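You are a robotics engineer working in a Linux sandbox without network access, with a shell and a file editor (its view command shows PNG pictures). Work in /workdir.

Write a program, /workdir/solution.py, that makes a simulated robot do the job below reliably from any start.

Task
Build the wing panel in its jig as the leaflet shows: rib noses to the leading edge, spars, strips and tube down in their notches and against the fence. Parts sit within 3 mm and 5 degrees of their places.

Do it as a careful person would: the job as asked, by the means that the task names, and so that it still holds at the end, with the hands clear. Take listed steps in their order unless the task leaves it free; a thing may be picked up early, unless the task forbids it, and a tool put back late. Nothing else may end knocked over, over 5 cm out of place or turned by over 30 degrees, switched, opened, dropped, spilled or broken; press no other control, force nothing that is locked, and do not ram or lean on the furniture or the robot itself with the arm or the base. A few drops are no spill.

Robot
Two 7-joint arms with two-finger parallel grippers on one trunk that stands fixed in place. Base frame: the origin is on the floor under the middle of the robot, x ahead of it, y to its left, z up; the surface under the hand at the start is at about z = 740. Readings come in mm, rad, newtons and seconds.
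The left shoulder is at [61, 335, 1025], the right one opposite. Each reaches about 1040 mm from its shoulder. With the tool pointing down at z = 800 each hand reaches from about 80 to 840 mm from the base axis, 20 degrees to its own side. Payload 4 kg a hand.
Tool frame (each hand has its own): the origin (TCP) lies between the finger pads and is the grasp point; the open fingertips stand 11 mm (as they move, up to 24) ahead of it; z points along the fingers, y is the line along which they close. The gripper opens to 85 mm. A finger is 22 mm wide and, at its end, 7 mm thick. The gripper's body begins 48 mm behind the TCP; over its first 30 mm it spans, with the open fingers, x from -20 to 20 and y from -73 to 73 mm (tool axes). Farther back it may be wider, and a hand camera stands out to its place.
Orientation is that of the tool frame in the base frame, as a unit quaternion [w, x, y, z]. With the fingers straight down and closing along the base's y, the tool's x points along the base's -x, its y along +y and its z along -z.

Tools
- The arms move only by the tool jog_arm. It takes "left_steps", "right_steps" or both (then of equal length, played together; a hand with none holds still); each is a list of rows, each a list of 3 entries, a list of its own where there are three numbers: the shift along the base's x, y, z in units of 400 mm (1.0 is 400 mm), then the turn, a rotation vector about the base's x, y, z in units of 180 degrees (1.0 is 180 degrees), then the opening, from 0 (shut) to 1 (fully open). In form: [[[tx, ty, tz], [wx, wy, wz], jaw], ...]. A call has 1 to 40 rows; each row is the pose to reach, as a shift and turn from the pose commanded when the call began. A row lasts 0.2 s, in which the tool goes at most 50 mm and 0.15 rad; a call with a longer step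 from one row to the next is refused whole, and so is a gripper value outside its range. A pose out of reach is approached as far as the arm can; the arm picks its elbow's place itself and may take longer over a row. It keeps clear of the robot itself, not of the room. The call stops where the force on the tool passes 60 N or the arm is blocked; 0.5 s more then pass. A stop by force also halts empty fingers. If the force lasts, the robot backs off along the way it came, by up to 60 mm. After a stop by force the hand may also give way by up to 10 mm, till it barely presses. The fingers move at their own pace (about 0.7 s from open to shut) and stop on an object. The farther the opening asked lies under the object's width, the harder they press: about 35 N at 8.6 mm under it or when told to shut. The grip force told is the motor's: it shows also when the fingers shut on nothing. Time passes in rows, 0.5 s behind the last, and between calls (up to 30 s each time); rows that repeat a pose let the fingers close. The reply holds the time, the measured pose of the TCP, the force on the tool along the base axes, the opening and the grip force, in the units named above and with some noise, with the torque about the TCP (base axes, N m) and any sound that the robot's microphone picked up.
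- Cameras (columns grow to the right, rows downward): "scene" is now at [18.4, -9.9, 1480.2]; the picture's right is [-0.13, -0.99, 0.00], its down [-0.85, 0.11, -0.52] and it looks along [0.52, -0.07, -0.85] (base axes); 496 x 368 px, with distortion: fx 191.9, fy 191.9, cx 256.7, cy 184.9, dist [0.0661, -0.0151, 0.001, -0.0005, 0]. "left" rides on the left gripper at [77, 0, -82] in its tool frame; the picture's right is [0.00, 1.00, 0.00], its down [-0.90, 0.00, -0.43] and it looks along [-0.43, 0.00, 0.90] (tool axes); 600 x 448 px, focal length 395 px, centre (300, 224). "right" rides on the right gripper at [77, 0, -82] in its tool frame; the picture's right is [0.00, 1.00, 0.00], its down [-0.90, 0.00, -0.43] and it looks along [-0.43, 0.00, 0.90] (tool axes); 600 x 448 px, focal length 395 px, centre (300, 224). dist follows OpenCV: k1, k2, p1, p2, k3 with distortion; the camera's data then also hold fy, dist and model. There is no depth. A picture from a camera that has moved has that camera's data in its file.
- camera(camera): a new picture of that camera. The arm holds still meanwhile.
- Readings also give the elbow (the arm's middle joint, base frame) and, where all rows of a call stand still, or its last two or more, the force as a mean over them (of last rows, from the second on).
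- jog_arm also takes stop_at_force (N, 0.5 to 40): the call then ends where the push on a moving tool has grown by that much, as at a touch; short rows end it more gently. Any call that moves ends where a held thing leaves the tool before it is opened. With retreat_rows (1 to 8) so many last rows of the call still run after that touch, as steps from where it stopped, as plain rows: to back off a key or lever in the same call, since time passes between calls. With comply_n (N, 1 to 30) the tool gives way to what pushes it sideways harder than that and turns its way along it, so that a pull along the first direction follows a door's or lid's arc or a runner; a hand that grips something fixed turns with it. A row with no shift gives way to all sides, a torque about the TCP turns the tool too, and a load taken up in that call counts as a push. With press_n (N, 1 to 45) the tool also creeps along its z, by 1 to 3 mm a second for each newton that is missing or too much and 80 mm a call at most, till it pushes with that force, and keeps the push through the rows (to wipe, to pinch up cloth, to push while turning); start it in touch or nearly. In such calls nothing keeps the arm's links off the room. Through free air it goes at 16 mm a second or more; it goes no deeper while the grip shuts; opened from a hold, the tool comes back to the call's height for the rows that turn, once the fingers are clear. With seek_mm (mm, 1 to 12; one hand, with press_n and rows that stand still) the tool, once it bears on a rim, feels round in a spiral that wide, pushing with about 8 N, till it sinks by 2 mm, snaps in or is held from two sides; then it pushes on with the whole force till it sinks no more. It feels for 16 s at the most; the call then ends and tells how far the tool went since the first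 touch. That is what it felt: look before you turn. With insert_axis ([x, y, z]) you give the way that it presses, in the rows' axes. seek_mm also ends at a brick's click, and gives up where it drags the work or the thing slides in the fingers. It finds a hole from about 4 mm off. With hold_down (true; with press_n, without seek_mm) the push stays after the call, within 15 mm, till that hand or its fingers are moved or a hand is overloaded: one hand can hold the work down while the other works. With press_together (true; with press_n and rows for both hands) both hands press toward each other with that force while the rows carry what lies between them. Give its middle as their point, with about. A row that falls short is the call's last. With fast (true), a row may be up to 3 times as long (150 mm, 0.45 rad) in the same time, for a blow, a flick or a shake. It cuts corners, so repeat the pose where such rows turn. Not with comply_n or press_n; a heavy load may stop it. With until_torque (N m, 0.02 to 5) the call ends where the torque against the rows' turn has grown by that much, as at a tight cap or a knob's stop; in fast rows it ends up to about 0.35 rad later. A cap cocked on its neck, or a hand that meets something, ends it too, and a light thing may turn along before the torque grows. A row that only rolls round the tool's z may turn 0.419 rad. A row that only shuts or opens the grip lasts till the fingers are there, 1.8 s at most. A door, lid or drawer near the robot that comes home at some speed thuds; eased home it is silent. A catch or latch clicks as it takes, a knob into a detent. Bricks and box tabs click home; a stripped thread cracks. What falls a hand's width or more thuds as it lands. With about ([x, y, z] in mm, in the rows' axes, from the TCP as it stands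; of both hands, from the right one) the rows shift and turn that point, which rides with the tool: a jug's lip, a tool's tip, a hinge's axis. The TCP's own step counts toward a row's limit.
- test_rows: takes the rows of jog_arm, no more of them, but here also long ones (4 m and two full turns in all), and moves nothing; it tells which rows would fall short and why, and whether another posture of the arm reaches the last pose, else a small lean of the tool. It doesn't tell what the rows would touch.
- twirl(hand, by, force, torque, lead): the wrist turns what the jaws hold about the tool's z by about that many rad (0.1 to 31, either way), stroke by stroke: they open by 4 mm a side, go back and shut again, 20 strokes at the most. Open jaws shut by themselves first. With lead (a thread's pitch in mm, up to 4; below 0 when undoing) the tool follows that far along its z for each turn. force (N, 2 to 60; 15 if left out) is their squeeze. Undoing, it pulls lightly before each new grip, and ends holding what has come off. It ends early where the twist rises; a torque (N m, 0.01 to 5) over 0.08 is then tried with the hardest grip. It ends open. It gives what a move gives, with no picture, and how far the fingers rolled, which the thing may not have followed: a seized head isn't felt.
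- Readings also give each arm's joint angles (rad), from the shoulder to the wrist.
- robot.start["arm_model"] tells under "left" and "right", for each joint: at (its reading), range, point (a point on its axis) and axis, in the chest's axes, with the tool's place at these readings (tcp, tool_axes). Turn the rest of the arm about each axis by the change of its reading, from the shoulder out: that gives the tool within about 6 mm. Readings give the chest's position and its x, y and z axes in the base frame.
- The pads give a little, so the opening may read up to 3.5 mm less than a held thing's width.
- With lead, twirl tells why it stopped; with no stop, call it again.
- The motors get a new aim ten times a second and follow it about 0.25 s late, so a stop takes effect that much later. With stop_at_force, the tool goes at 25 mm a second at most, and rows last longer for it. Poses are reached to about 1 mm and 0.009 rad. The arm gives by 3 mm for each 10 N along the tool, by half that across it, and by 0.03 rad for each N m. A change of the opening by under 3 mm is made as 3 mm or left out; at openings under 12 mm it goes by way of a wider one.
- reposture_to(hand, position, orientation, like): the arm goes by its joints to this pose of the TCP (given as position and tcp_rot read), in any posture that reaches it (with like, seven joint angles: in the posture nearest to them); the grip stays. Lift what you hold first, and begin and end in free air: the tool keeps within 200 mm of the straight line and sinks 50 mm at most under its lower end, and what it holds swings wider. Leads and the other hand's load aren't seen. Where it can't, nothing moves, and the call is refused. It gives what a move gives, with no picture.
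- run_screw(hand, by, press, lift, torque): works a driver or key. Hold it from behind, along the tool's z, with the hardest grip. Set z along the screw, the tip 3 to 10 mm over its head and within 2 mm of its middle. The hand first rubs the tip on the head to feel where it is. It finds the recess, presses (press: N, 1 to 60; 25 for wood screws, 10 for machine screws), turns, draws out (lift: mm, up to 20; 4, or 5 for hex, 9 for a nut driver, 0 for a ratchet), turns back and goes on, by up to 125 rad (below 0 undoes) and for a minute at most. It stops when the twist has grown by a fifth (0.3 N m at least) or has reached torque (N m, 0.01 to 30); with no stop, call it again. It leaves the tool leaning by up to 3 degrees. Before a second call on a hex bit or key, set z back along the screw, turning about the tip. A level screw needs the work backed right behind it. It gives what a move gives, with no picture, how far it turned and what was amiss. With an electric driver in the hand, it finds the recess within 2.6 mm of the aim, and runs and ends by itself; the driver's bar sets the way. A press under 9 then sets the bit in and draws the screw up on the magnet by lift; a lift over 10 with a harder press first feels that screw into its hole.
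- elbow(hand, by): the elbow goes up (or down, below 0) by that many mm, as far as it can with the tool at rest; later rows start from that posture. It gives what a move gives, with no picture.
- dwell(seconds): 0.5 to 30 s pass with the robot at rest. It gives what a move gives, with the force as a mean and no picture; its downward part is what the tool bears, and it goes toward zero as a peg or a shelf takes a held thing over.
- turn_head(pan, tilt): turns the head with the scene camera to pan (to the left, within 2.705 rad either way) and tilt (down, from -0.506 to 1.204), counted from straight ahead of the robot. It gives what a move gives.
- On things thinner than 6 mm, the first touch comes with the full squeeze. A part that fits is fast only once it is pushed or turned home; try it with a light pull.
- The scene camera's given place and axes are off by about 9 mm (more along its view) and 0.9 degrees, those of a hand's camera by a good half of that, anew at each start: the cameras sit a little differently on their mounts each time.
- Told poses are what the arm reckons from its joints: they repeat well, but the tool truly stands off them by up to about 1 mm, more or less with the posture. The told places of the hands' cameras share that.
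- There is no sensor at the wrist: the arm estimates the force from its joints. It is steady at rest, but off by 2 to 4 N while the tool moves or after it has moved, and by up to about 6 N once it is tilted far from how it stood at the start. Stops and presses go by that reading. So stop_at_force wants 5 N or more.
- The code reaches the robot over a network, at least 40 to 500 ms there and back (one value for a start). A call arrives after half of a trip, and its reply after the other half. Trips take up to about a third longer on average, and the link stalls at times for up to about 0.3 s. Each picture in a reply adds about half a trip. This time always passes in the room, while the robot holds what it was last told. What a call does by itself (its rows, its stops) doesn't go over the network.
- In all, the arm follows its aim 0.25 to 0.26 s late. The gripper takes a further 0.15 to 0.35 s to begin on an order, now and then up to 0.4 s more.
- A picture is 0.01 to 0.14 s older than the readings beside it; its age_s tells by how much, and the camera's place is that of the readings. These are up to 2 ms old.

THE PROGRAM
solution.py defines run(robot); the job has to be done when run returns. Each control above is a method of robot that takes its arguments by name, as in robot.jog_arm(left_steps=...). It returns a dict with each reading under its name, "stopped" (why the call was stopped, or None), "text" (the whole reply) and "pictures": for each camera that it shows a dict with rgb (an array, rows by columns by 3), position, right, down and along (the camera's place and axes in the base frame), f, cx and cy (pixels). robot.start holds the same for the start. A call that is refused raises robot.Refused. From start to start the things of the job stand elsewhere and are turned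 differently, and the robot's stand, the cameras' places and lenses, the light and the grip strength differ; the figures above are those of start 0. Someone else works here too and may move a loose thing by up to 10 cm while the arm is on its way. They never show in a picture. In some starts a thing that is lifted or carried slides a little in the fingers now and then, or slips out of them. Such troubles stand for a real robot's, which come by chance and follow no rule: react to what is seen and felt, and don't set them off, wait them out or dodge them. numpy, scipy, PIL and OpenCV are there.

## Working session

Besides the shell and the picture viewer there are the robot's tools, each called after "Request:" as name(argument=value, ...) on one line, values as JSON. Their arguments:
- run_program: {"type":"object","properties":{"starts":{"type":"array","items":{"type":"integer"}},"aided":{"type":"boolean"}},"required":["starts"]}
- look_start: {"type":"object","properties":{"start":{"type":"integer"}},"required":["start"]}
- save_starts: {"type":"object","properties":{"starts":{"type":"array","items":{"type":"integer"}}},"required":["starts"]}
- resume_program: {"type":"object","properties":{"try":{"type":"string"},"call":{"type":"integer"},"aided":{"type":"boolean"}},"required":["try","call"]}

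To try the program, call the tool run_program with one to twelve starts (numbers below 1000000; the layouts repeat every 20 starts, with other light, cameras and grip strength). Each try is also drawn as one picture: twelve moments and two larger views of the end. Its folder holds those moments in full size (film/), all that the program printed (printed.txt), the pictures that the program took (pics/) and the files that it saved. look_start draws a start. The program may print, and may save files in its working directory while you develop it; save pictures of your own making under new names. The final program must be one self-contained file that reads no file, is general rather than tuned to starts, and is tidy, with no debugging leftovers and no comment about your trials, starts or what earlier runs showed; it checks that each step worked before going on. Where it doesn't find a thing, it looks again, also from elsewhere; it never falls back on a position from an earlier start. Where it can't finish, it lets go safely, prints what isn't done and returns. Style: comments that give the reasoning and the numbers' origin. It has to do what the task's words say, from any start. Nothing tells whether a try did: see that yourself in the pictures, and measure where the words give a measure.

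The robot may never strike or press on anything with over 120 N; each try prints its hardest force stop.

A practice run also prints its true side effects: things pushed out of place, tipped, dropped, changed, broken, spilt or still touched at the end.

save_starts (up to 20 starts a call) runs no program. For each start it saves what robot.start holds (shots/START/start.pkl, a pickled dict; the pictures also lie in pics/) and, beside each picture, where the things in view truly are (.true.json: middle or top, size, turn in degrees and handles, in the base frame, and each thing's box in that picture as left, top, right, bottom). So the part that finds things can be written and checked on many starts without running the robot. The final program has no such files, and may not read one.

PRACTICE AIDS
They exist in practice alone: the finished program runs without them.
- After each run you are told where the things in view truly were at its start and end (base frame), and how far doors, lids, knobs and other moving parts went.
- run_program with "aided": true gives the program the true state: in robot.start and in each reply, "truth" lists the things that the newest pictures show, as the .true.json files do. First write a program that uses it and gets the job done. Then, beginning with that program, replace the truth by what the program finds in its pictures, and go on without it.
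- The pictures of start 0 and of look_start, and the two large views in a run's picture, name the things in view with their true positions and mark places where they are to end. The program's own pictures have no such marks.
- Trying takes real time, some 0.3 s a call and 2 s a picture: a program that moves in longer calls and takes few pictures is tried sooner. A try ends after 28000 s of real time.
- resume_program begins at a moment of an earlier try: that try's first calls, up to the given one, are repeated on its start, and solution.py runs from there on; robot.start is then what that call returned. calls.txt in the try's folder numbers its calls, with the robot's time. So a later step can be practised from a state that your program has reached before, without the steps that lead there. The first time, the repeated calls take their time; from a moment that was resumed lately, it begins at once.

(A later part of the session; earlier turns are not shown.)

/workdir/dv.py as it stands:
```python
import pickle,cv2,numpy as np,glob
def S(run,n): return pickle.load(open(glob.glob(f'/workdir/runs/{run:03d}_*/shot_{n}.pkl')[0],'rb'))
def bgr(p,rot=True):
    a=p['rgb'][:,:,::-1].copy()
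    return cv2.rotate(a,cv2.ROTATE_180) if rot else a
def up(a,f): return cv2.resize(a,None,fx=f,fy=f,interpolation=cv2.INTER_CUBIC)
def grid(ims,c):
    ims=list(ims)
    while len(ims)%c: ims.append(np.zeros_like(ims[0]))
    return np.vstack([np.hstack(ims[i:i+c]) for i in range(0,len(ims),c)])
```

Request:
run_program(starts=[0])

```text
start 0: the program ran to its end; ended at 155 s after 101 calls; force stops 0; side effects: none; picture: runs/006_start0/film.png
truly, at the start (base frame, mm): plywood rib middle [519.0, -417.0, 769.0], turned -99.0 degrees; plywood rib middle [540.0, -281.0, 769.0], turned -99.0 degrees; plywood rib middle [529.0, -349.0, 769.0], turned -99.0 degrees; balsa rib middle [543.0, -258.0, 769.0], turned -99.0 degrees; balsa rib middle [536.0, -304.0, 769.0], turned -99.0 degrees; balsa rib middle [533.0, -326.0, 769.0], turned -99.0 degrees; balsa rib middle [526.0, -372.0, 769.0], turned -99.0 degrees; balsa rib middle [523.0, -394.0, 769.0], turned -99.0 degrees; balsa rib middle [516.0, -440.0, 769.0], turned -99.0 degrees; trailing edge middle [565.0, 375.0, 756.0], turned 0.0 degrees; leading edge middle [566.0, 333.0, 759.0], turned 0.0 degrees; carbon strip middle [566.0, 301.0, 755.0], turned 0.0 degrees; spruce spar middle [566.0, 272.0, 756.0], turned 0.0 degrees; carbon strip middle [566.0, 243.0, 755.0], turned 0.0 degrees; spruce spar middle [566.0, 214.0, 756.0], turned 0.0 degrees; brass joiner tube middle [318.0, 36.0, 744.0], turned 83.0 degrees
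truly, at the end (base frame, mm): plywood rib middle [519.0, -417.0, 769.0], turned -99.0 degrees; plywood rib middle [540.0, -281.0, 769.0], turned -99.0 degrees; plywood rib middle [529.0, -349.0, 769.0], turned -99.0 degrees; balsa rib middle [543.0, -258.0, 769.0], turned -99.0 degrees; balsa rib middle [536.0, -304.0, 769.0], turned -99.0 degrees; balsa rib middle [533.0, -326.0, 769.0], turned -99.0 degrees; balsa rib middle [526.0, -372.0, 769.0], turned -99.0 degrees; balsa rib middle [523.0, -394.0, 769.0], turned -99.0 degrees; balsa rib middle [516.0, -440.0, 769.0], turned -99.0 degrees; trailing edge middle [565.0, 375.0, 756.0], turned 0.0 degrees; leading edge middle [566.0, 333.0, 759.0], turned 0.0 degrees; carbon strip middle [566.0, 301.0, 755.0], turned 0.0 degrees; spruce spar middle [566.0, 272.0, 756.0], turned 0.0 degrees; carbon strip middle [566.0, 243.0, 755.0], turned 0.0 degrees; spruce spar middle [566.0, 214.0, 756.0], turned 0.0 degrees; brass joiner tube middle [318.0, 36.0, 744.0], turned 83.0 degrees
 [-0.4  0.1  0.3] [-0.12 -0.11 -0.06] None 119.5 F [-0.6, 0.7, -0.4] w 85.1 j7 -0.281
move right [ 495.2 -344.5  852.8] -189 0 err [ 0.1 -0.2  0.3] [-0.12 -0.11 -0.06] None 121.2 F [-1.0, 0.4, 1.0] w 85.1 j7 -0.295
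move right [ 495.2 -344.5  880. ] -189 0 err [-0.1 -0.3 -0.2] [-0.13 -0.22 -0.06] None 122.1 F [-0.9, -0.5, -0.4] w 85.1 j7 -0.278
move right [ 289.7 -160.   880. ] -180 0 err [-0.7 -0.4  0.2] [-0.23 -0.23  0.11] None 124.1 F [1.0, 0.4, 0.2] w 85.1 j7 -0.806
move right [ 289.7 -160.   847.2] -180 0 err [-0.7 -0.1 -0.2] [-0.11 -0.11  0.11] None 125.9 F [-0.8, 0.7, 0.2] w 85.1 j7 -0.873
move right [ 289.7 -160.   880. ] -180 0 err [-0.7 -0.5  0.6] [-0.11 -0.23  0.11] None 126.7 F [0.0, -0.9, 1.0] w 85.1 j7 -0.803
move right [ 328.5 -183.3  880. ] -250 30 err [ 0.3 -0.7  0. ] [-0.27 -0.11  0.05] None 129.6 F [-1.7, -0.6, -1.4] w 85.1 j7 -0.841
move right [ 328.5 -183.3  848.6] -250 30 err [-0.2 -0.4  0.2] [-0.27 -0.11  0.05] None 131.4 F [-1.4, -0.3, -1.4] w 85.1 j7 -0.778
move right [ 400. -350. 1000.] -180 0 err [ 0.3 -0.7  1. ] [ 0.   -0.11 -0.  ] None 134.2 F [-1.1, 0.0, 1.0] w 85.1 j7 0.016
move left [520.  126.9 880. ] 90 25 err [ 0.2 -0.9 -0.3] [0.24 0.08 0.02] None 136.6 F [0.7, -2.5, 1.2] w 85.1 j7 0.775
move left [520.  126.9 854.9] 90 25 err [ 0.  -0.2  0.1] [0.   0.16 0.04] None 138.3 F [-1.6, -1.1, 2.9] w 85.1 j7 0.756
move left [520.  126.9 880. ] 90 25 err [-0.4 -0.7 -0.3] [ 0. -0.  0.] None 139.2 F [-0.8, -0.7, 1.6] w 85.1 j7 0.775
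move left [492.2 100.  880. ] 180 0 err [0.5 0.1 0.5] [-0.23  0.34  0.11] None 142.3 F [0.3, -0.7, 1.3] w 85.1 j7 -0.377
move left [492.2 100.  876.9] 180 0 err [ 0.1 -0.1 -0.1] [-0.23  0.34 -0.11] None 144.1 F [0.1, -1.0, 2.3] w 85.1 j7 -0.375
move left [492.2 100.  880. ] 180 0 err [-0.2 -0.   0.5] [-0.23  0.34 -0.11] None 144.9 F [0.4, -1.7, 1.4] w 85.1 j7 -0.377
move left [707.8 350.  880. ] 180 25 err [-37.8 -43.3  -0.3] [ 0.05 -4.27  0.22] None 147.8 F [-0.3, -1.6, 2.0] w 85.1 j7 -0.037
move left [707.8 350.  815.9] 180 25 err [-37.6 -43.   -0.2] [ 0.05 -4.27  0.22] None 149.7 F [-1.8, -1.5, 0.8] w 85.1 j7 -0.031
move left [707.8 350.  880. ] 180 25 err [-37.3 -43.2   0.6] [ 0.05 -4.49  0.22] None 150.8 F [-0.2, -0.3, 1.0] w 85.1 j7 -0.037
move left [ 512.6  290.  1036.8] 180 -14 err [-37.5 -43.4  -0.5] [-0.13 -4.64  0.1 ] None 153.6 F [-0.8, 0.2, 1.6] w 85.1 j7 -0.311
move left [ 512.6  290.  1036.8] 180 -14 err [-37.4 -43.4  -0.7] [-0.13 -4.53  0.1 ] None 155.4 F [-1.2, 0.1, 1.6] w 85.1 j7 -0.311
```

```bash
cd /workdir; sed -n 3,46p runs/006*/printed.txt | cut -c11-150
```

```text
 [ 500. -100.  830.] -180 0.0 err [-0.7 -0.2  0.6] [-0.11 -0.23 -0.11] None 10.4 F [-1.0, 0.5, 0.9] w 85.1 j7 -0.71
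 [ 500.4 -100.   830. ] -180 0.0 err [ 0.1 -0.4  0.4] [-0.11 -0.23 -0.11] None 12.0 F [-1.1, -0.2, 1.8] w 85.1 j7 -0.709
 [ 500.8 -100.   830. ] -180 0.0 err [-0.3 -0.4  0.5] [-0.11 -0.23 -0.11] None 13.5 F [-1.2, -0.1, 1.9] w 85.1 j7 -0.709
 [ 501.2 -100.   830. ] -180 0.0 err [-0.7 -0.4  0.5] [-0.11 -0.23 -0.11] None 15.1 F [-1.2, -0.2, 1.8] w 85.1 j7 -0.709
 [ 501.6 -100.   830. ] -180 0.0 err [ 0.  -0.4  0.5] [-0.11 -0.23 -0.11] None 16.6 F [-0.8, 0.3, 0.4] w 85.1 j7 -0.707
 [ 502. -100.  830.] -180 0.0 err [-0.4 -0.4  0.6] [-0.11 -0.23 -0.11] None 18.2 F [-0.8, 0.3, 0.4] w 85.1 j7 -0.707
 [ 502. -100.  830.] -179.8 0.0 err [-0.4 -0.4  0.6] [-0.11 -0.23 -0.31] None 19.7 F [-0.8, 0.3, 0.4] w 85.1 j7 -0.707
 [ 502. -100.  830.] -179.6 0.0 err [-0.5 -0.4  0.5] [-0.11 -0.34 -0.06] None 21.3 F [-0.1, 0.1, 0.9] w 85.1 j7 -0.7
 [ 502. -100.  830.] -179.4 0.0 err [-0.4 -0.4  0.6] [-0.11 -0.34 -0.26] None 22.8 F [-0.1, 0.0, 0.9] w 85.1 j7 -0.7
 [ 502. -100.  830.] -179.2 0.0 err [-0.5 -0.4  0.5] [-0.11 -0.34  0.12] None 24.4 F [-0.9, 0.5, 2.5] w 85.1 j7 -0.693
 [ 502. -100.  830.] -179.0 0.0 err [-0.4 -0.4  0.6] [-0.11 -0.34 -0.08] None 25.9 F [-1.0, 0.6, 2.3] w 85.1 j7 -0.693
 [502. -99. 830.] -179.0 0.0 err [-0.2  0.1  0.3] [-0.11 -0.34 -0.08] None 27.5 F [-0.4, -0.7, 1.3] w 85.1 j7 -0.695
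 [502. -98. 830.] -179.0 0.0 err [0.  0.1 0.4] [-0.11 -0.34 -0.08] None 29.1 F [-0.6, -0.2, -0.1] w 85.1 j7 -0.695
 [502. -97. 830.] -179.0 0.0 err [ 0.  -0.1  0.4] [-0.11 -0.34 -0.08] None 30.6 F [0.4, -0.5, 0.9] w 85.1 j7 -0.696
 [502.  -96.7 835. ] -179.0 0.0 err [-0.2 -0.7  0.1] [-0.11 -0.34 -0.08] None 31.4 F [-0.8, 0.9, 0.6] w 85.1 j7 -0.693
 [502.  -96.7 830. ] -179.0 0.0 err [-0.2 -0.3 -0.2] [-0.11 -0.34 -0.08] None 32.9 F [-1.2, 0.3, 0.0] w 85.1 j7 -0.714
 [502.  -96.4 835. ] -179.0 0.0 err [-0.2  0.2  0. ] [-0.11 -0.34 -0.08] None 33.7 F [0.6, -0.2, 1.4] w 85.1 j7 -0.712
 [502.  -96.4 830. ] -179.0 0.0 err [-0.5  0.   0. ] [-0.11 -0.34 -0.08] None 35.2 F [-0.1, -0.2, 0.1] w 85.1 j7 -0.716
 [502.  -96.1 835. ] -179.0 0.0 err [-0.3 -0.1  0.4] [-0.11 -0.34 -0.08] None 36.0 F [0.1, -0.7, -0.7] w 85.1 j7 -0.712
 [502.  -96.1 830. ] -179.0 0.0 err [-0.3  0.1  0.4] [-0.11 -0.34 -0.08] None 37.5 F [-0.1, 0.2, 2.1] w 85.1 j7 -0.714
 [502.  -95.8 835. ] -179.0 0.0 err [ 0.1 -0.2  0.2] [-0.11 -0.34 -0.08] None 38.2 F [0.9, -0.3, 0.1] w 85.1 j7 -0.712
 [502.  -95.8 830. ] -179.0 0.0 err [-0.2  0.   0.4] [-0.11 -0.34 -0.08] None 39.8 F [-1.3, 0.9, 0.3] w 85.1 j7 -0.714
 [502.  -95.5 835. ] -179.0 0.0 err [-0.2 -0.5  0.3] [-0.11 -0.34 -0.08] None 40.6 F [-1.2, -1.5, 0.3] w 85.1 j7 -0.71
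 [502.  -95.5 830. ] -179.0 0.0 err [-0.2 -0.6 -0.1] [-0.11 -0.34 -0.08] None 42.1 F [0.8, -0.5, 0.3] w 85.1 j7 -0.714
 [502. -97. 828.] -179.0 0.0 err [-0.2 -0.1  0.4] [-0.11 -0.34 -0.08] None 43.7 F [-0.4, 0.4, 1.0] w 85.1 j7 -0.712
 [502. -97. 826.] -179.0 0.0 err [-0.4  0.   0.3] [-0.11 -0.34 -0.08] None 45.0 F [-1.7, -0.3, 0.5] w 85.1 j7 -0.714
 [502. -97. 824.] -179.0 0.0 err [-0.4 -0.1  0. ] [-0.11 -0.34 -0.08] None 46.4 F [0.3, 1.1, 1.6] w 85.1 j7 -0.714
 [502. -97. 822.] -179.0 0.0 err [-0.3  0.1  0.1] [-0.11 -0.34 -0.08] None 47.8 F [-0.6, 0.0, 0.6] w 85.1 j7 -0.716
 [502. -97. 820.] -179.0 0.0 err [-0.4 -0.1  0.3] [-0.11 -0.34 -0.08] None 49.1 F [-0.8, -0.7, -0.4] w 85.1 j7 -0.716
 [ 500. -100.  850.] -180 0.0 err [ 0.  -0.1  0.1] [-0.23 -0.11 -0.11] None 50.9 F [0.3, 0.3, 0.8] w 85.1 j7 -0.709
 [ 500. -100.  850.] -180 0.0 err [ 0.  -0.1  0.1] [-0.23 -0.11 -0.11] None 52.4 F [0.4, 0.3, 0.6] w 85.1 j7 -0.709

 [ 500. -100.  850.] -180 0.0 err [ 0.  -0.1  0.1] [-0.23 -0.11 -0.11] None 54.7 F [0.3, 0.4, 0.7] w 51.1 j7 -0.709

 [ 500. -100.  850.] -180 0.0 err [ 0.  -0.1  0.1] [-0.23 -0.11 -0.11] None 56.7 F [0.3, 0.4, 0.8] w 30.4 j7 -0.709

 [ 500. -100.  850.] -180 0.0 err [ 0.  -0.1  0.1] [-0.23 -0.11 -0.11] None 58.7 F [0.3, 0.3, 0.8] w 17.3 j7 -0.709

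 [ 500. -100.  850.] -180 0.0 err [ 0.  -0.1  0.1] [-0.23 -0.11 -0.11] None 60.8 F [0.3, 0.3, 0.8] w 8.4 j7 -0.709

 [ 500. -100.  850.] -180 0.0 err [ 0.  -0.1  0.1] [-0.23 -0.11 -0.11] None 62.8 F [0.3, 0.4, 0.8] w 0.0 j7 -0.709

 [ 500. -100.  850.] -180 0.0 err [ 0.  -0.1  0.1] [-0.23 -0.11 -0.11] None 65.3 F [0.3, 0.3, 0.8] w 85.1 j7 -0.709
 [ 500. -100.  880.] -180 0.0 err [-0.3 -0.4  0.2] [-0.11 -0.23 -0.11] None 66.0 F [-0.1, 0.1, 0.4] w 85.1 j7 -0.691
```

```bash
cd /workdir; python3 -c "
from dv import *
cv2.imwrite('v/a.png',up(grid([bgr(S(6,n))[100:] for n in ('comb1','comb3','sad1','peg1','fence1','ends')],2),1.5))
cv2.imwrite('v/b.png',grid([bgr(S(6,n),False)[180:] for n in ('f1','f0.6','f0.35','f0.2','f0.1','f0')],2))
"
```

```text
(no output)
```

View /workdir/v/a.png

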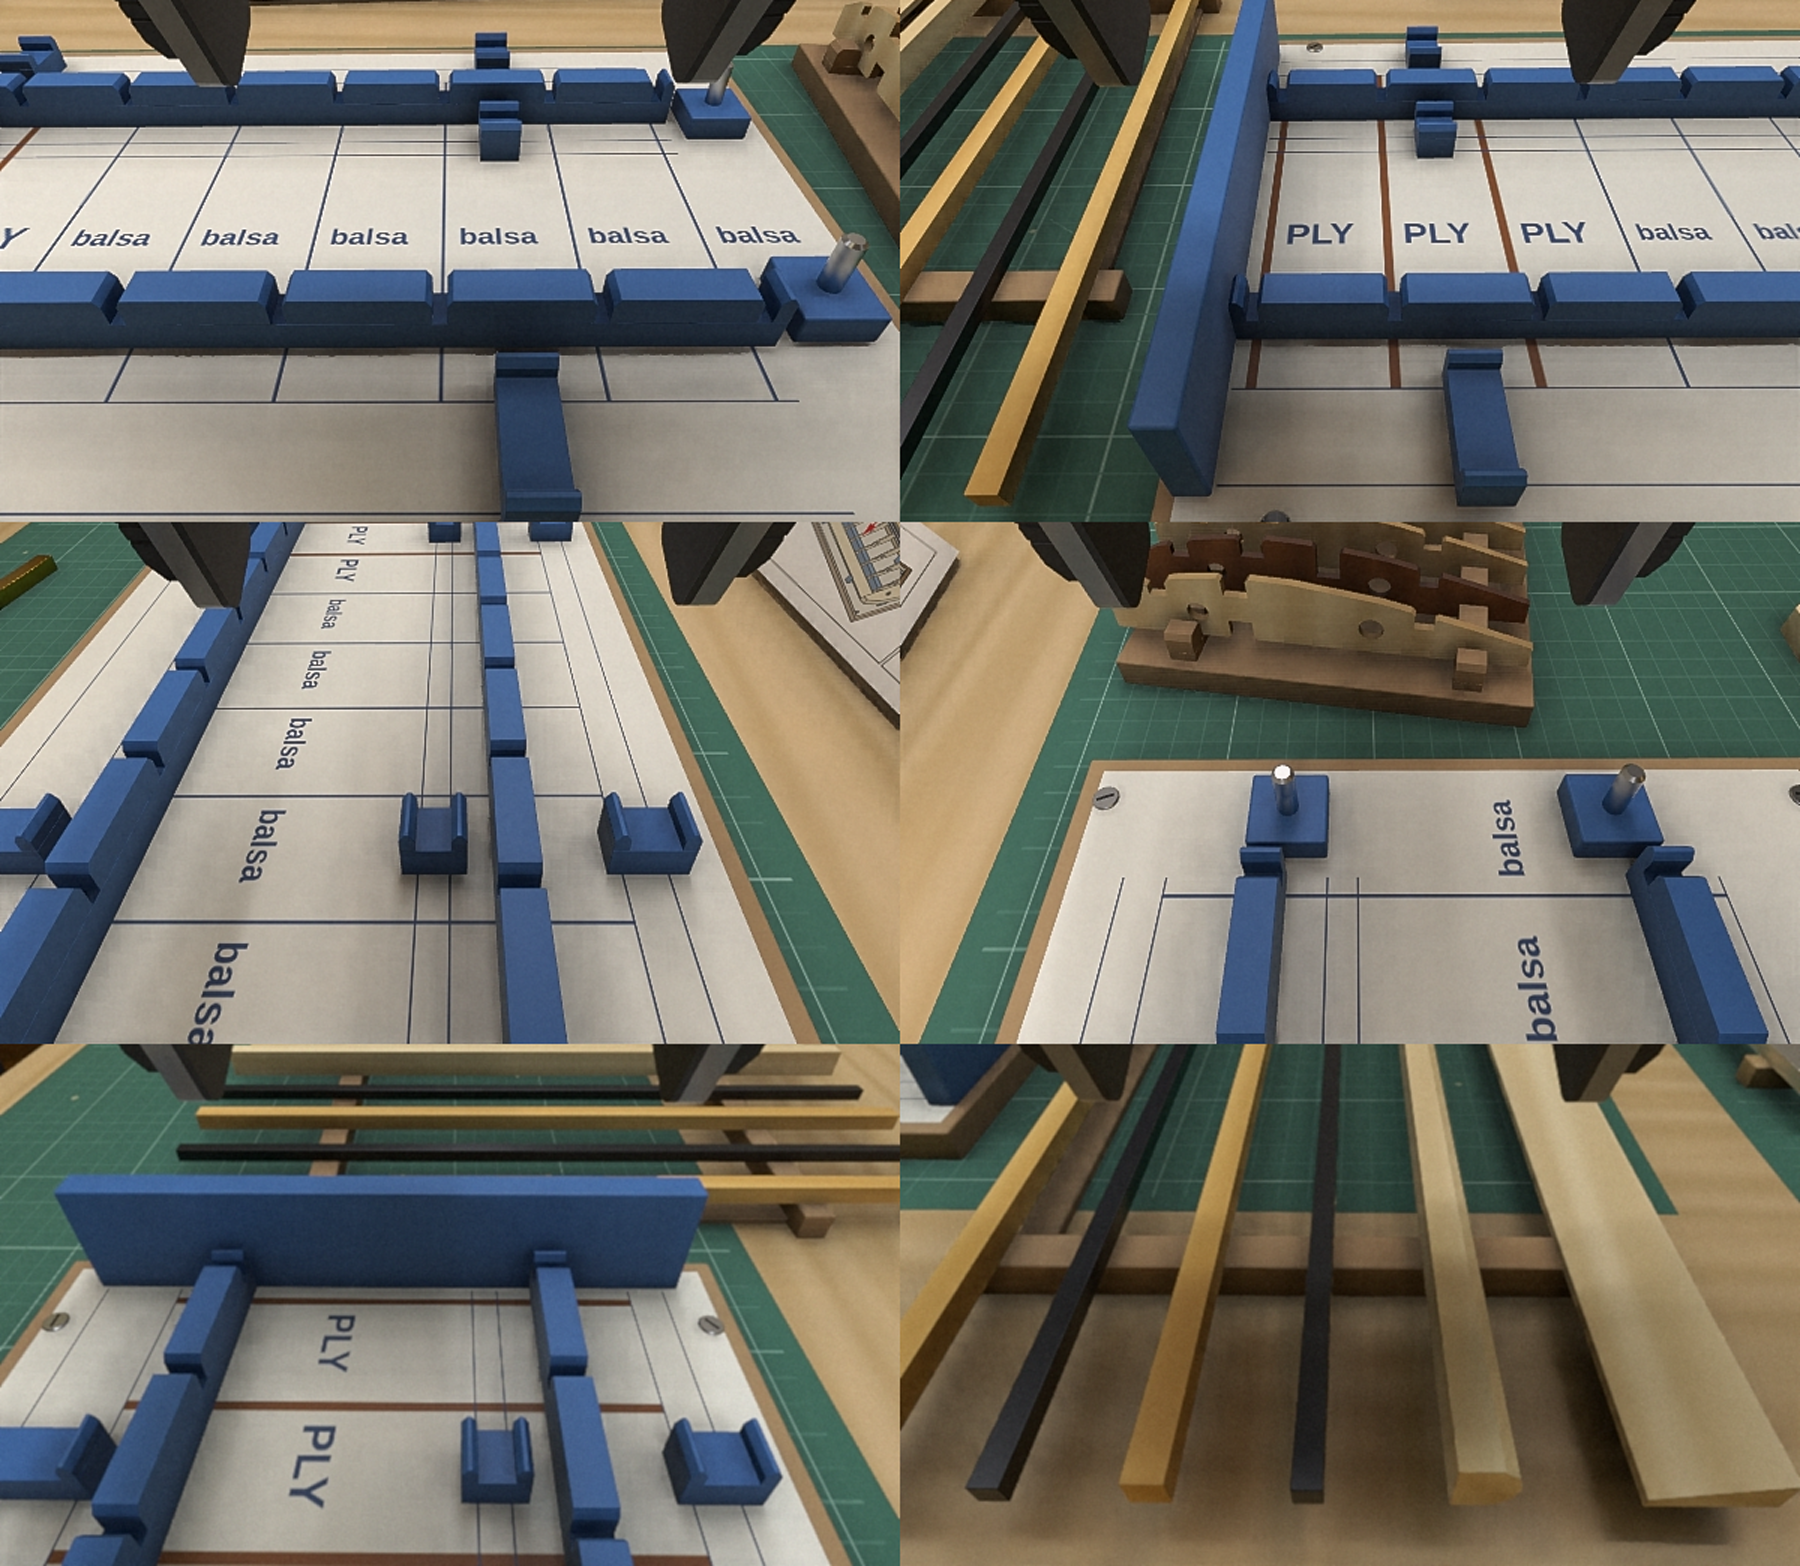

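View /workdir/v/b.png

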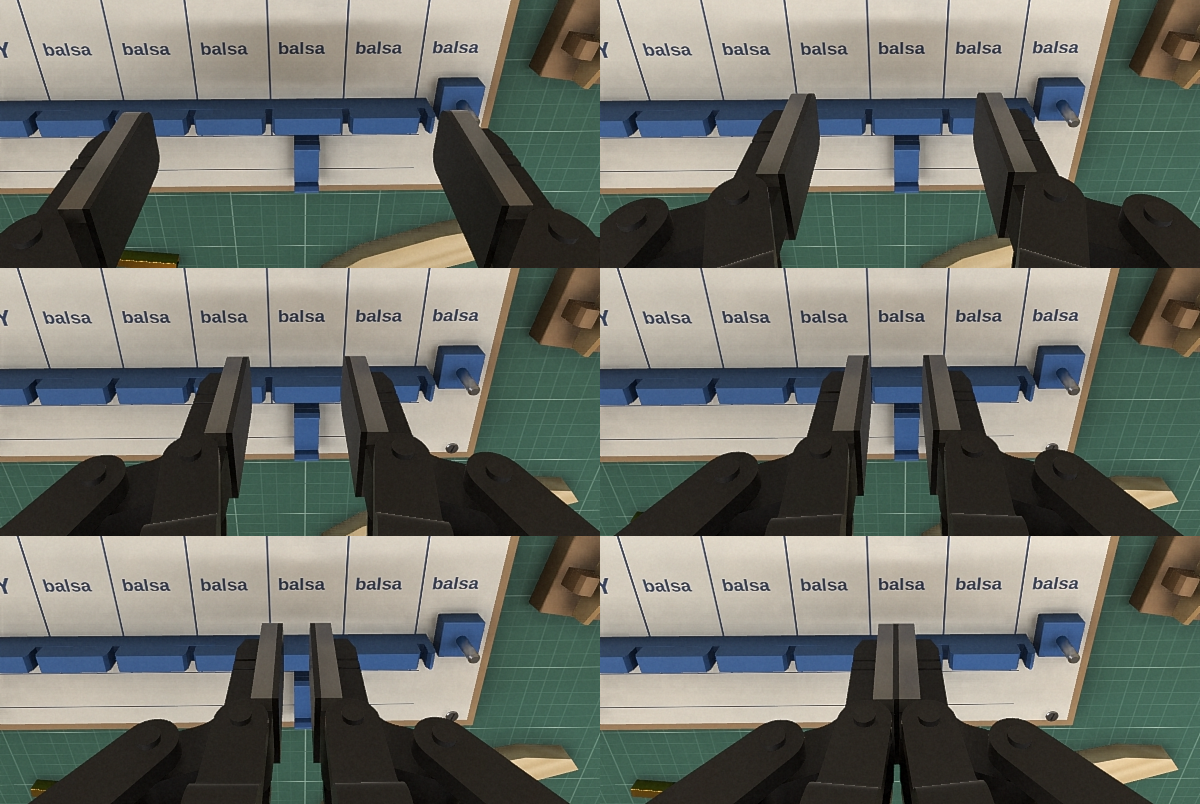

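```bash
cd /workdir; cat > m1.py <<'EOF'
from dv import *
from scipy.spatial.transform import Rotation as Rot
from scipy.optimize import least_squares
from scipy.ndimage import map_coordinates, gaussian_filter1d
np.set_printoptions(precision=3,suppress=True,linewidth=160)
def told(p):
    R=np.array([p['right'],p['down'],p['along']]).T
    u,_,v=np.linalg.svd(R); return np.array(p['position'],float),u@v
def pert(c,R,d): return c+R@d[:3],R@Rot.from_rotvec(d[3:6]).as_matrix()
def proj(p,c,R,P):
    q=(P-c)@R; return p['f']*q[...,:2]/np.maximum(q[...,2:],1)+[p['cx'],p['cy']]
def samp(img,uv): return map_coordinates(img,[uv[...,1],uv[...,0]],order=1,mode='nearest')
def hidden(c,P,boxes):
    d=c-P; h=np.zeros(len(P),bool)
    for lo,hi in boxes:
        with np.errstate(all='ignore'):
            a=(np.array(lo)-P)/d;b=(np.array(hi)-P)/d
        t0=np.minimum(a,b).max(1);t1=np.maximum(a,b).min(1)
        h|=(t1>np.maximum(t0,0))
    return h
BOX=[((41,-170,-1),(55,170,20)),((-62,-170,-1),(-48,170,20)),((-110,164,-1),(100,180,46))]
for y in (100,-100):
    for a,b in ((17,37),(69,93),(-106,-69)): BOX.append(((a,y-10,-1),(b,y+10,20)))
def planpts():
    P=[];T=[];K=[]
    for k in range(9):
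        for x in np.arange(-72,73,3.):
            if min(abs(x-23),abs(x-31))>2: P.append((x,160-40*k,0));T.append((1,0,0));K.append(k)
    for k,x in enumerate((87,75,31,23,-75,-100)):
        for y in np.arange(-155,156,5.):
            if abs((y+20)%40-20)>3: P.append((x,y,0));T.append((0,1,0));K.append(9+k)
    return np.array(P,float),np.array(T,float),np.array(K)
def ridge(p,g,c,R,P,T,L,w):
    uv=proj(p,c,R,P);t=proj(p,c,R,P+T*.1)-uv;t/=np.linalg.norm(t,axis=1)[:,None];n=np.c_[-t[:,1],t[:,0]]
    s=np.arange(-L-10,L+10.01,.25)
    pr=np.mean([samp(g,uv[:,None]+n[:,None]*s[None,:,None]+t[:,None]*k) for k in (-2,-1,0,1,2)],0)
    out=np.zeros(len(P));st=np.zeros(len(P))
    for sg in np.unique(w):
        m=w==sg
        r=gaussian_filter1d(pr[m],sg*4,axis=1,order=2,truncate=6)[:,39:-39]*(sg*4)**2
        i=np.clip(r.argmax(1),1,r.shape[1]-2);a=np.arange(len(i))
        den=r[a,i-1]-2*r[a,i]+r[a,i+1]
        out[m]=s[39:-39][i]+.125*(r[a,i-1]-r[a,i+1])/np.minimum(den,-1e-9);st[m]=r[a,i]*(abs(out[m])<L)
    return uv+n*out[:,None],n,st
def fitplan(p,c,R,Ls=(8,4,2),P0=None):
    g=p['rgb'][...,1].astype(float);P,T,K=P0 or planpts()
    uv=proj(p,c,R,P);ok=~hidden(c,P,BOX)&(uv[:,0]>6)&(uv[:,0]<594)&(uv[:,1]>6)&(uv[:,1]<280)&(((P-c)@R)[:,2]>20)
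    P,T,K=P[ok],T[ok],K[ok]
    w=np.where(K<3,np.round(3*p['f']/np.linalg.norm(P-c,axis=1))/2,1.2)
    for L in Ls:
        m,n,st=ridge(p,g,c,R,P,T,L,w);o=st>4
        f=lambda d:((proj(p,*pert(c,R,d),P[o])-m[o])*n[o]).sum(1)
        s=least_squares(f,np.zeros(6),loss='cauchy',f_scale=L/6,x_scale=[1,1,1,.005,.005,.005]);c,R=pert(c,R,s.x)
    return c,R,s.fun,(P[o],K[o],m[o],n[o])
J0=np.array([506.3,-6.1,753])
if __name__=='__main__':
    d=np.load('d4.npy');V={}
    for run,names in ((4,[f'jig_{x}_{y}' for x in (470,580) for y in (-180,-60,60)]+['jig_top','jig_end','jig_mid']),(6,['f1','comb1','comb2','comb3','peg1','sad1','sad2'])):
        for nm in names:
            p=S(run,nm);c,R=pert(*told(p),d);c2,R2,r,obs=fitplan(p,c-J0,R)
            print(nm,len(r),'rms',np.median(abs(r)).round(3),c2-(c-J0),np.degrees(Rot.from_matrix(R2@R.T).as_rotvec()))
            V[nm]=(p,c2,R2,obs)
    # line positions, focal length and distortion
    ks=list(V)
    def res(x):
        out=[]
        for i,k in enumerate(ks):
            p,c,R,(P,K,m,n)=V[k];P=P.copy();P[K<9,1]+=x[K[K<9]];P[K>=9,0]+=x[K[K>=9]]
            c,R=pert(c,R,x[19+6*i:25+6*i]);q=(P-c)@R;q=q[:,:2]/q[:,2:];q=q*(1+x[16]*(q**2).sum(1))[:,None]
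            out.append((((p['f']+x[15])*q+[300+x[17],224+x[18]]-m)*n).sum(1))
        return np.concatenate(out+[x[[0,8,10]]*100])
    s=least_squares(res,np.zeros(19+6*len(ks)),loss='cauchy',f_scale=.2,x_scale='jac');print(s.x[:19],np.median(abs(s.fun)))
    pickle.dump({k:v[:3] for k,v in V.items()},open('V.pkl','wb'))
EOF
python3 m1.py
```

```text
jig_470_-180 175 rms 0.144 [0.818 0.21  0.381] [-0.04   0.091  0.201]
jig_470_-60 313 rms 0.151 [ 0.377 -0.112 -0.338] [-0.047  0.022  0.124]
jig_470_60 301 rms 0.069 [ 0.211 -1.448 -0.498] [0.214 0.073 0.159]
jig_580_-180 105 rms 0.175 [0.02  0.307 0.46 ] [-0.145 -0.091  0.133]
jig_580_-60 214 rms 0.232 [-2.185 -0.189 -0.972] [-0.049 -0.753  0.108]
jig_580_60 200 rms 0.23 [-1.652 -1.265 -0.804] [ 0.215 -0.426  0.174]
jig_top 527 rms 0.107 [-0.342 -0.867 -1.069] [ 0.109 -0.059  0.108]
jig_end 367 rms 0.122 [ 0.468 -0.269 -0.496] [ 0.101 -0.061  0.108]
jig_mid 365 rms 0.109 [-0.015 -0.152 -0.567] [ 0.105 -0.101  0.08 ]
f1 267 rms 0.151 [-0.847  1.032 -0.481] [-0.3   -0.016  0.196]
comb1 244 rms 0.146 [ 0.243 -0.299 -0.365] [-0.028 -0.07   0.123]
comb2 255 rms 0.147 [-1.099  0.606 -0.702] [-0.15   0.038  0.233]
comb3 218 rms 0.04 [ 0.136 -1.164 -0.038] [0.113 0.019 0.182]
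peg1 61 rms 0.015 [-1.339 -1.095 -0.354] [ 0.004 -0.311  0.28 ]
sad1 224 rms 0.093 [-0.402  0.615 -0.305] [-0.044 -0.048  0.185]
sad2 199 rms 0.063 [-0.182  0.717 -0.273] [-0.027  0.008  0.23 ]
[-0.     0.063  0.026  0.054  0.034 -0.213 -0.271 -0.334 -0.    -0.249  0.    -0.001 -0.263 -0.328 -0.354  0.362 -0.    -0.446 -0.297] 0.028710842872919647
```

```bash
cd /workdir; cat > m2.py <<'EOF'
from m1 import *
import m1
DY=np.array([0,.063,.026,.054,.034,-.213,-.271,-.334,0])+.07; DX=np.array([-.249,0,0,-.263,-.328,-.354])+.2
def PP():
    P,T,K=planpts();P[K<9,1]+=DY[K[K<9]];P[K>=9,0]+=DX[K[K>=9]-9];return P,T,K
def fix(p): p=dict(p);p['cx']=299.5;p['cy']=223.5;return p
def plane(v,O,U,W,ur,wr,s=10,tick=2):
    p,c,R=v;u=np.arange(ur[0],ur[1],1/s);w=np.arange(wr[1],wr[0],-1/s)
    P=np.array(O)+u[None,:,None]*np.array(U)+w[:,None,None]*np.array(W);uv=proj(p,c,R,P).astype(np.float32)
    o=cv2.remap(p['rgb'],uv[...,0],uv[...,1],cv2.INTER_CUBIC)[:,:,::-1]
    o=(255*(o/255.)**.7).astype(np.uint8).copy()
    for a in range(int(np.ceil(ur[0])),int(ur[1])):
        x=int(round((a-ur[0])*s));cv2.line(o,(x,0),(x,10 if a%5==0 else 4),(0,0,255),1)
        if a%(5 if s>7 else 10)==0:
            cv2.putText(o,str(a),(x-10,22),0,.38,(0,0,255),1);o[::4,x]=(0,255,255)
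    for a in range(int(np.ceil(wr[0]))+1,int(wr[1])):
        y=int(round((wr[1]-a)*s));cv2.line(o,(0,y),(10 if a%5==0 else 4,y),(0,0,255),1)
        if a%5==0: cv2.putText(o,str(a),(12,y+4),0,.38,(0,0,255),1);o[y,::4]=(0,255,255)
    return o
def stack(ims):
    w=max(i.shape[1] for i in ims);return np.vstack([np.pad(i,((0,4),(0,w-i.shape[1]),(0,0))) for i in ims])
if __name__=='__main__':
    V=pickle.load(open('V.pkl','rb'))
    for k,(p,c,R) in V.items():
        p=fix(p);c,R,r,_=fitplan(p,c,R,(2,2),PP());V[k]=(p,c,R)
    for k in ('fence1','fence2'):
        p=fix(S(6,k));c,R=told(p);c,R,r,_=fitplan(p,c-J0,R,(22,14,8,4,2),PP());V[k]=(p,c,R);print(k,np.median(abs(r)),len(r),c-told(p)[0]+J0)
    pickle.dump(V,open('V2.pkl','wb'))
    cv2.imwrite('v/a.png',stack([plane(V['comb1'],(-60.5,0,0),(0,1,0),(0,0,1),(-175,-35),(-3,24)),
      plane(V['sad1'],(0,-106,0),(1,0,0),(0,0,1),(0,100),(-3,24),14),
      plane(V['sad2'],(0,-106,0),(1,0,0),(0,0,1),(-125,-25),(-3,24),14),
      plane(V['fence1'],(0,166,0),(1,0,0),(0,0,1),(-115,110),(-3,50),6)]))
EOF
python3 m2.py
```

```text
fence1 0.03484417558419747 103 [ 3.853 -5.402  0.256]
fence2 0.03580946076816392 239 [4.521 0.238 1.45 ]
```

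View /workdir/v/a.png

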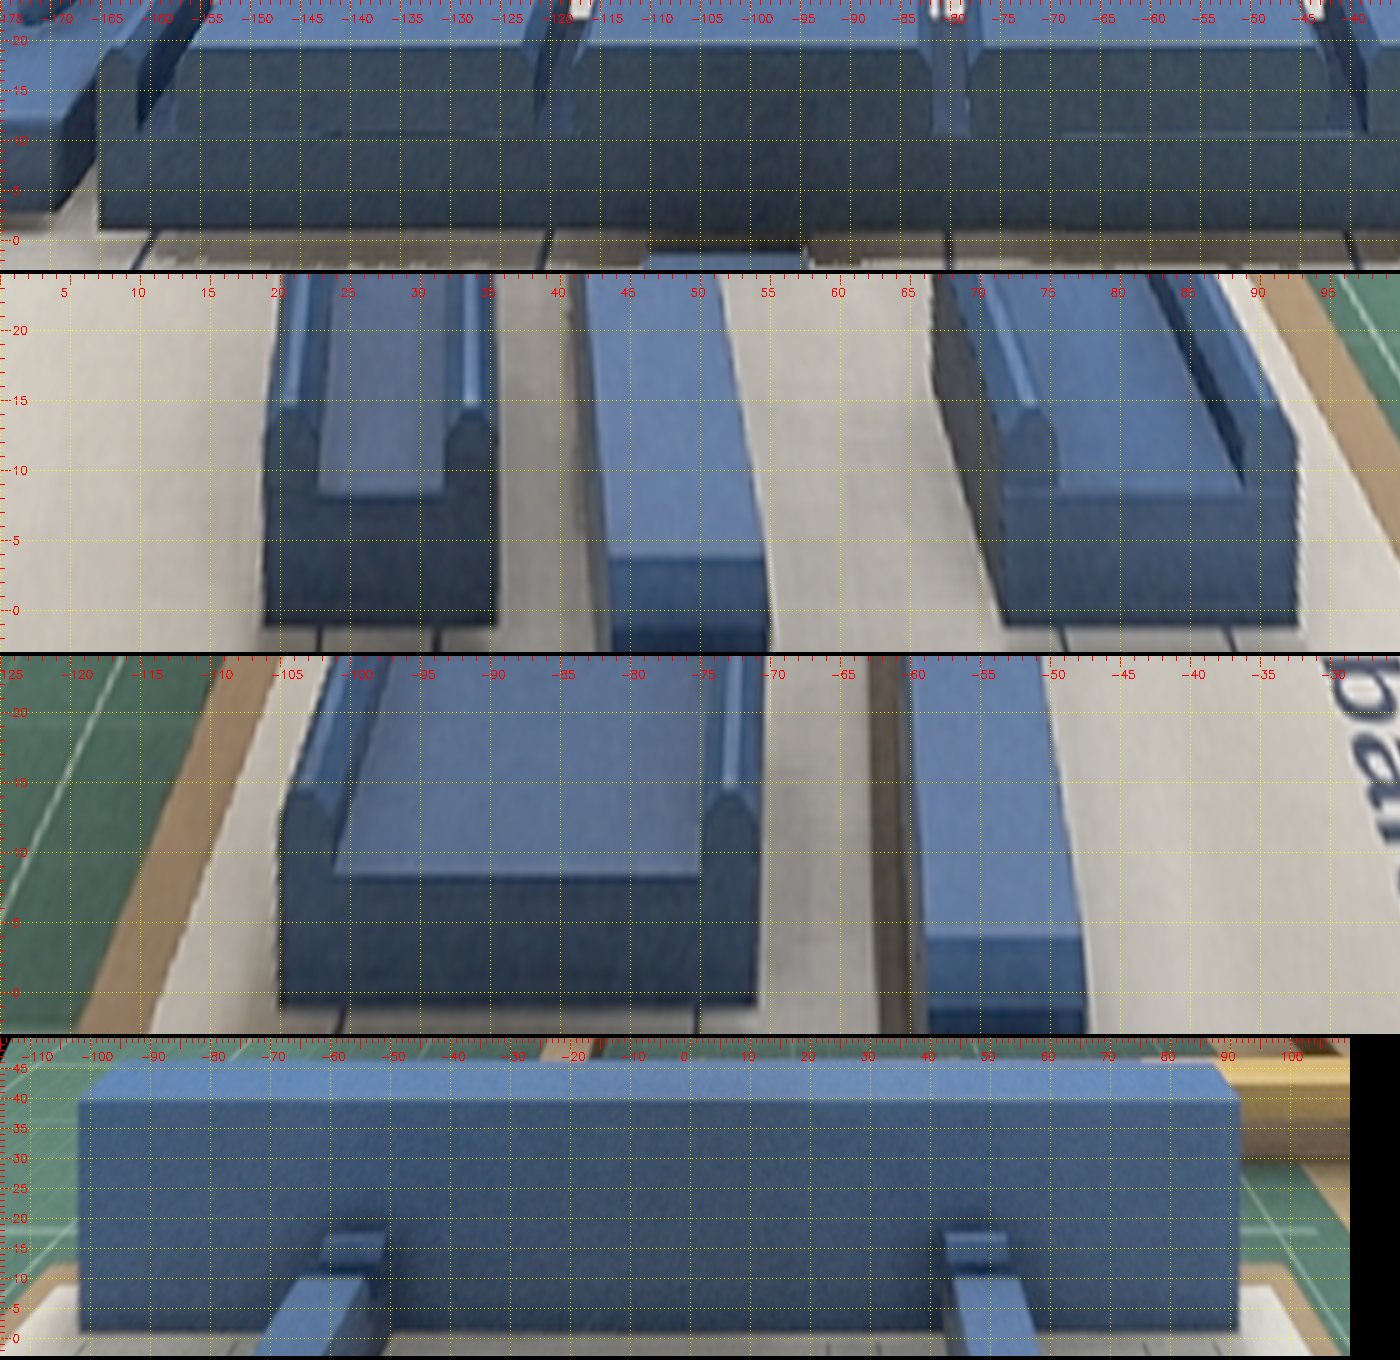

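```bash
cd /workdir; cat > m3.py <<'EOF'
from m2 import *
V=pickle.load(open('V2.pkl','rb'))
def step(p,c,R,P,T,L):
    uv=proj(p,c,R,P);t=proj(p,c,R,P+T*.1)-uv;t/=np.linalg.norm(t,axis=1)[:,None];n=np.c_[-t[:,1],t[:,0]]
    s=np.arange(-L-4,L+4.01,.25);e=0
    for ch in range(3):
        g=p['rgb'][...,ch].astype(float)
        pr=np.mean([samp(g,uv[:,None]+n[:,None]*s[None,:,None]+t[:,None]*k) for k in (-2,-1,0,1,2)],0)
        e=e+(gaussian_filter1d(pr,2.5,axis=1,order=1)*4)**2
    r=np.sqrt(e)[:,15:-15];i=np.clip(r.argmax(1),1,r.shape[1]-2);a=np.arange(len(i));den=r[a,i-1]-2*r[a,i]+r[a,i+1]
    o=s[15:-15][i]+.125*(r[a,i-1]-r[a,i+1])/np.minimum(den,-1e-9)
    return uv+n*o[:,None],n,r[a,i]*(abs(o)<L)
def edge(name,A,ax,ts,views=None,free=None):
    A=np.array(A,float);fr=free or [i for i in range(3) if i!=ax];T=np.tile(np.eye(3)[ax],(len(ts),1))
    def pts(A): P=np.tile(A,(len(ts),1));P[:,ax]=ts;return P
    for L in (3,2,1.5):
        obs=[]
        for k in views or V:
            p,c,R=V[k];P=pts(A);uv=proj(p,c,R,P);ok=(uv[:,0]>6)&(uv[:,0]<594)&(uv[:,1]>6)&(uv[:,1]<285)&(((P-c)@R)[:,2]>20)
            if ok.sum()<1: continue
            m,n,st=step(p,c,R,P,T,L);ok&=st>8;obs.append((k,ok,m,n))
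        def f(x):
            B=A.copy();B[fr]+=x;return np.concatenate([((proj(*V[k],pts(B))-m)*n).sum(1)[ok] for k,ok,m,n in obs])
        s=least_squares(f,np.zeros(len(fr)),loss='cauchy',f_scale=.3);A[fr]+=s.x
    print(name,A.round(2),len(s.fun),np.median(abs(s.fun)).round(2))
if __name__=='__main__':
    ys=np.array([y+d for y in range(-140,141,40) for d in (-8,0,8)])
    for x in (-59.5,-49.5,42.7,52.7): edge('combtop',(x,0,18),1,ys)
    for y in (-83.3,-76.7,76.7,83.3): edge('mouth',(0,y,18),0,np.array([-57,-54.5,-52,45,47.5,50]))
    edge('fence top',(0,166.7,39.5),0,np.arange(-95,85,10.));edge('fence top2',(0,176.7,39.5),0,np.arange(-95,85,10.),free=[1]);edge('fence foot',(0,166.7,0),0,np.arange(-40,35,5.),free=[1])
    for y in (-107,-93,93,107): edge('sadfloor',(0,y,9.5),0,np.array([-96,-92,-88,-84,-80,27,79,82,85]))
    for x in (102,106.7,-115,-120): edge('board',(x,0,0),1,np.arange(-190,160,10.),free=[0])
    for y in (175.5,179.5,-200.5,-204.5): edge('board',(0,y,0),0,np.array([-112,-108,96,100] if y>0 else np.arange(-100,95,10.)),free=[1])
    for x in (-60,-40,32,52): edge('pad',(x,0,9.5),1,np.arange(-188,-173,3.))
    for y in (-171,-191): edge('pad',(0,y,9.5),0,np.array([-57,-43,35,49.]))
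    # hand-eye
    ks=[k for k in V if not k.startswith('fence')]
    def res(x):
        RJ=Rot.from_rotvec(x[9:12]).as_matrix();o=[]
        for k in ks:
            p,c,R=V[k];c0,R0=pert(*told(p),x[:6]);o+=[c0-(J0+x[6:9]+RJ@c),Rot.from_matrix(R0@(RJ@R).T).as_rotvec()*200]
        return np.concatenate(o)
    s=least_squares(res,np.zeros(12));print(s.x[:3],np.degrees(s.x[3:6]),s.x[6:9]+J0,np.degrees(s.x[9:]));
    for k,r in zip(ks,s.fun.reshape(-1,6)): print(k,r[:3].round(2),np.degrees(r[3:]/200).round(2))
    np.save('d4b.npy',s.x[:6])
EOF
python3 m3.py
```

```text
combtop [-59.82   0.    18.65] 175 0.1
combtop [-49.87   0.    18.65] 177 0.11
combtop [42.26  0.   18.71] 139 0.11
combtop [52.18  0.   18.74] 155 0.11
mouth [  0.   -83.31  18.86] 48 0.12
mouth [  0.   -76.57  18.67] 51 0.09
mouth [ 0.   76.88 19.35] 29 0.19
mouth [ 0.   83.43 18.85] 26 0.09
fence top [  0.   166.53  39.3 ] 75 0.08
fence top2 [  0.   175.84  39.5 ] 72 0.09
fence foot [  0.   166.43   0.  ] 73 0.11
sadfloor [   0.   -106.98    9.72] 66 0.07
sadfloor [  0.   -92.97   9.65] 61 0.07
sadfloor [ 0.   93.12  9.72] 40 0.11
sadfloor [  0.   107.08   9.76] 32 0.1
board [101.78   0.     0.  ] 177 0.07
board [106.73   0.     0.  ] 178 0.08
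board [-113.45    0.      0.  ] 81 0.11
board [-118.38    0.      0.  ] 83 0.14
board [  0.   175.12   0.  ] 7 0.12
board [  0.   179.54   0.  ] 4 0.23
board [   0.   -200.05    0.  ] 123 0.05
board [   0.   -204.44    0.  ] 116 0.25
pad [-59.55   0.     6.23] 9 0.11
pad [-38.8    0.     7.81] 12 0.71
pad [31.29  0.    9.42] 50 0.38
pad [53.1   0.    9.37] 33 0.08
pad [   0.   -170.71    9.64] 32 0.12
pad [   0.   -192.28    9.41] 26 0.11
[ 0.155  2.74  -4.335] [0.165 0.513 0.287] [506.797  -5.656 753.339] [-0.039  0.021 -0.095]
jig_470_-180 [ 0.28 -0.52 -0.33] [-0.01  0.07 -0.01]
jig_470_-60 [ 0.07 -0.04 -0.21] [-0.02  0.01  0.01]
jig_470_60 [0.04 0.13 0.04] [-0.02 -0.04  0.01]
jig_580_-180 [-0.46 -0.19 -0.34] [ 0.01 -0.1  -0.01]
jig_580_-60 [-0.28  0.17  0.02] [-0.02  0.    0.01]
jig_580_60 [ 0.17 -0.03  0.21] [ 0.01  0.02 -0.  ]
jig_top [0.1  0.24 0.2 ] [-0.01 -0.01  0.03]
jig_end [-0.39  0.52 -0.18] [-0.02  0.03  0.07]
jig_mid [ 0.07  0.41 -0.11] [-0.03  0.06  0.09]
f1 [-0.13 -0.23  0.12] [-0.    0.05 -0.04]
comb1 [ 0.01 -0.1  -0.13] [-0.01 -0.01 -0.01]
comb2 [ 0.28 -0.02  0.37] [-0.02  0.01 -0.01]
comb3 [0.02 0.07 0.21] [-0.03  0.07 -0.01]
peg1 [-0.17  0.09  0.04] [-0.02 -0.01 -0.02]
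sad1 [ 0.09 -0.09  0.16] [ 0.01  0.   -0.04]
sad2 [ 0.3  -0.41 -0.06] [ 0.03 -0.   -0.03]
```

```bash
cd /workdir; cat > m4.py <<'EOF'
from m2 import *
d=np.load('d4b.npy')
def W(run,n): p=fix(S(run,n));return (p,*pert(*told(p),d))
a=np.radians(-8.6);U=np.array([np.cos(a),np.sin(a),0]);N=np.array([-U[1],U[0],0])
if __name__=='__main__':
    C=np.array([529.5,-349,756.6])
    ims=[plane(W(6,'ribside'),C-N*93.5,U,(0,0,1),(-85,85),(-8,34),10),plane(W(4,'rack_side1'),C+N*93.5,U,(0,0,1),(-85,85),(-8,34),10),plane(W(4,'rack_side1'),C+N*70.5,U,(0,0,1),(-85,85),(5,34),10)]
    a=np.radians(-68.3);U=np.array([np.cos(a),np.sin(a),0]);N=np.array([-U[1],U[0],0])
    ims.append(plane(W(6,'tip2'),(320,-190,750),U,N,(-110,102),(-25,28),8))
    cv2.imwrite('v/a.png',stack(ims))
EOF
python3 m4.py
```

```text
(no output)
```

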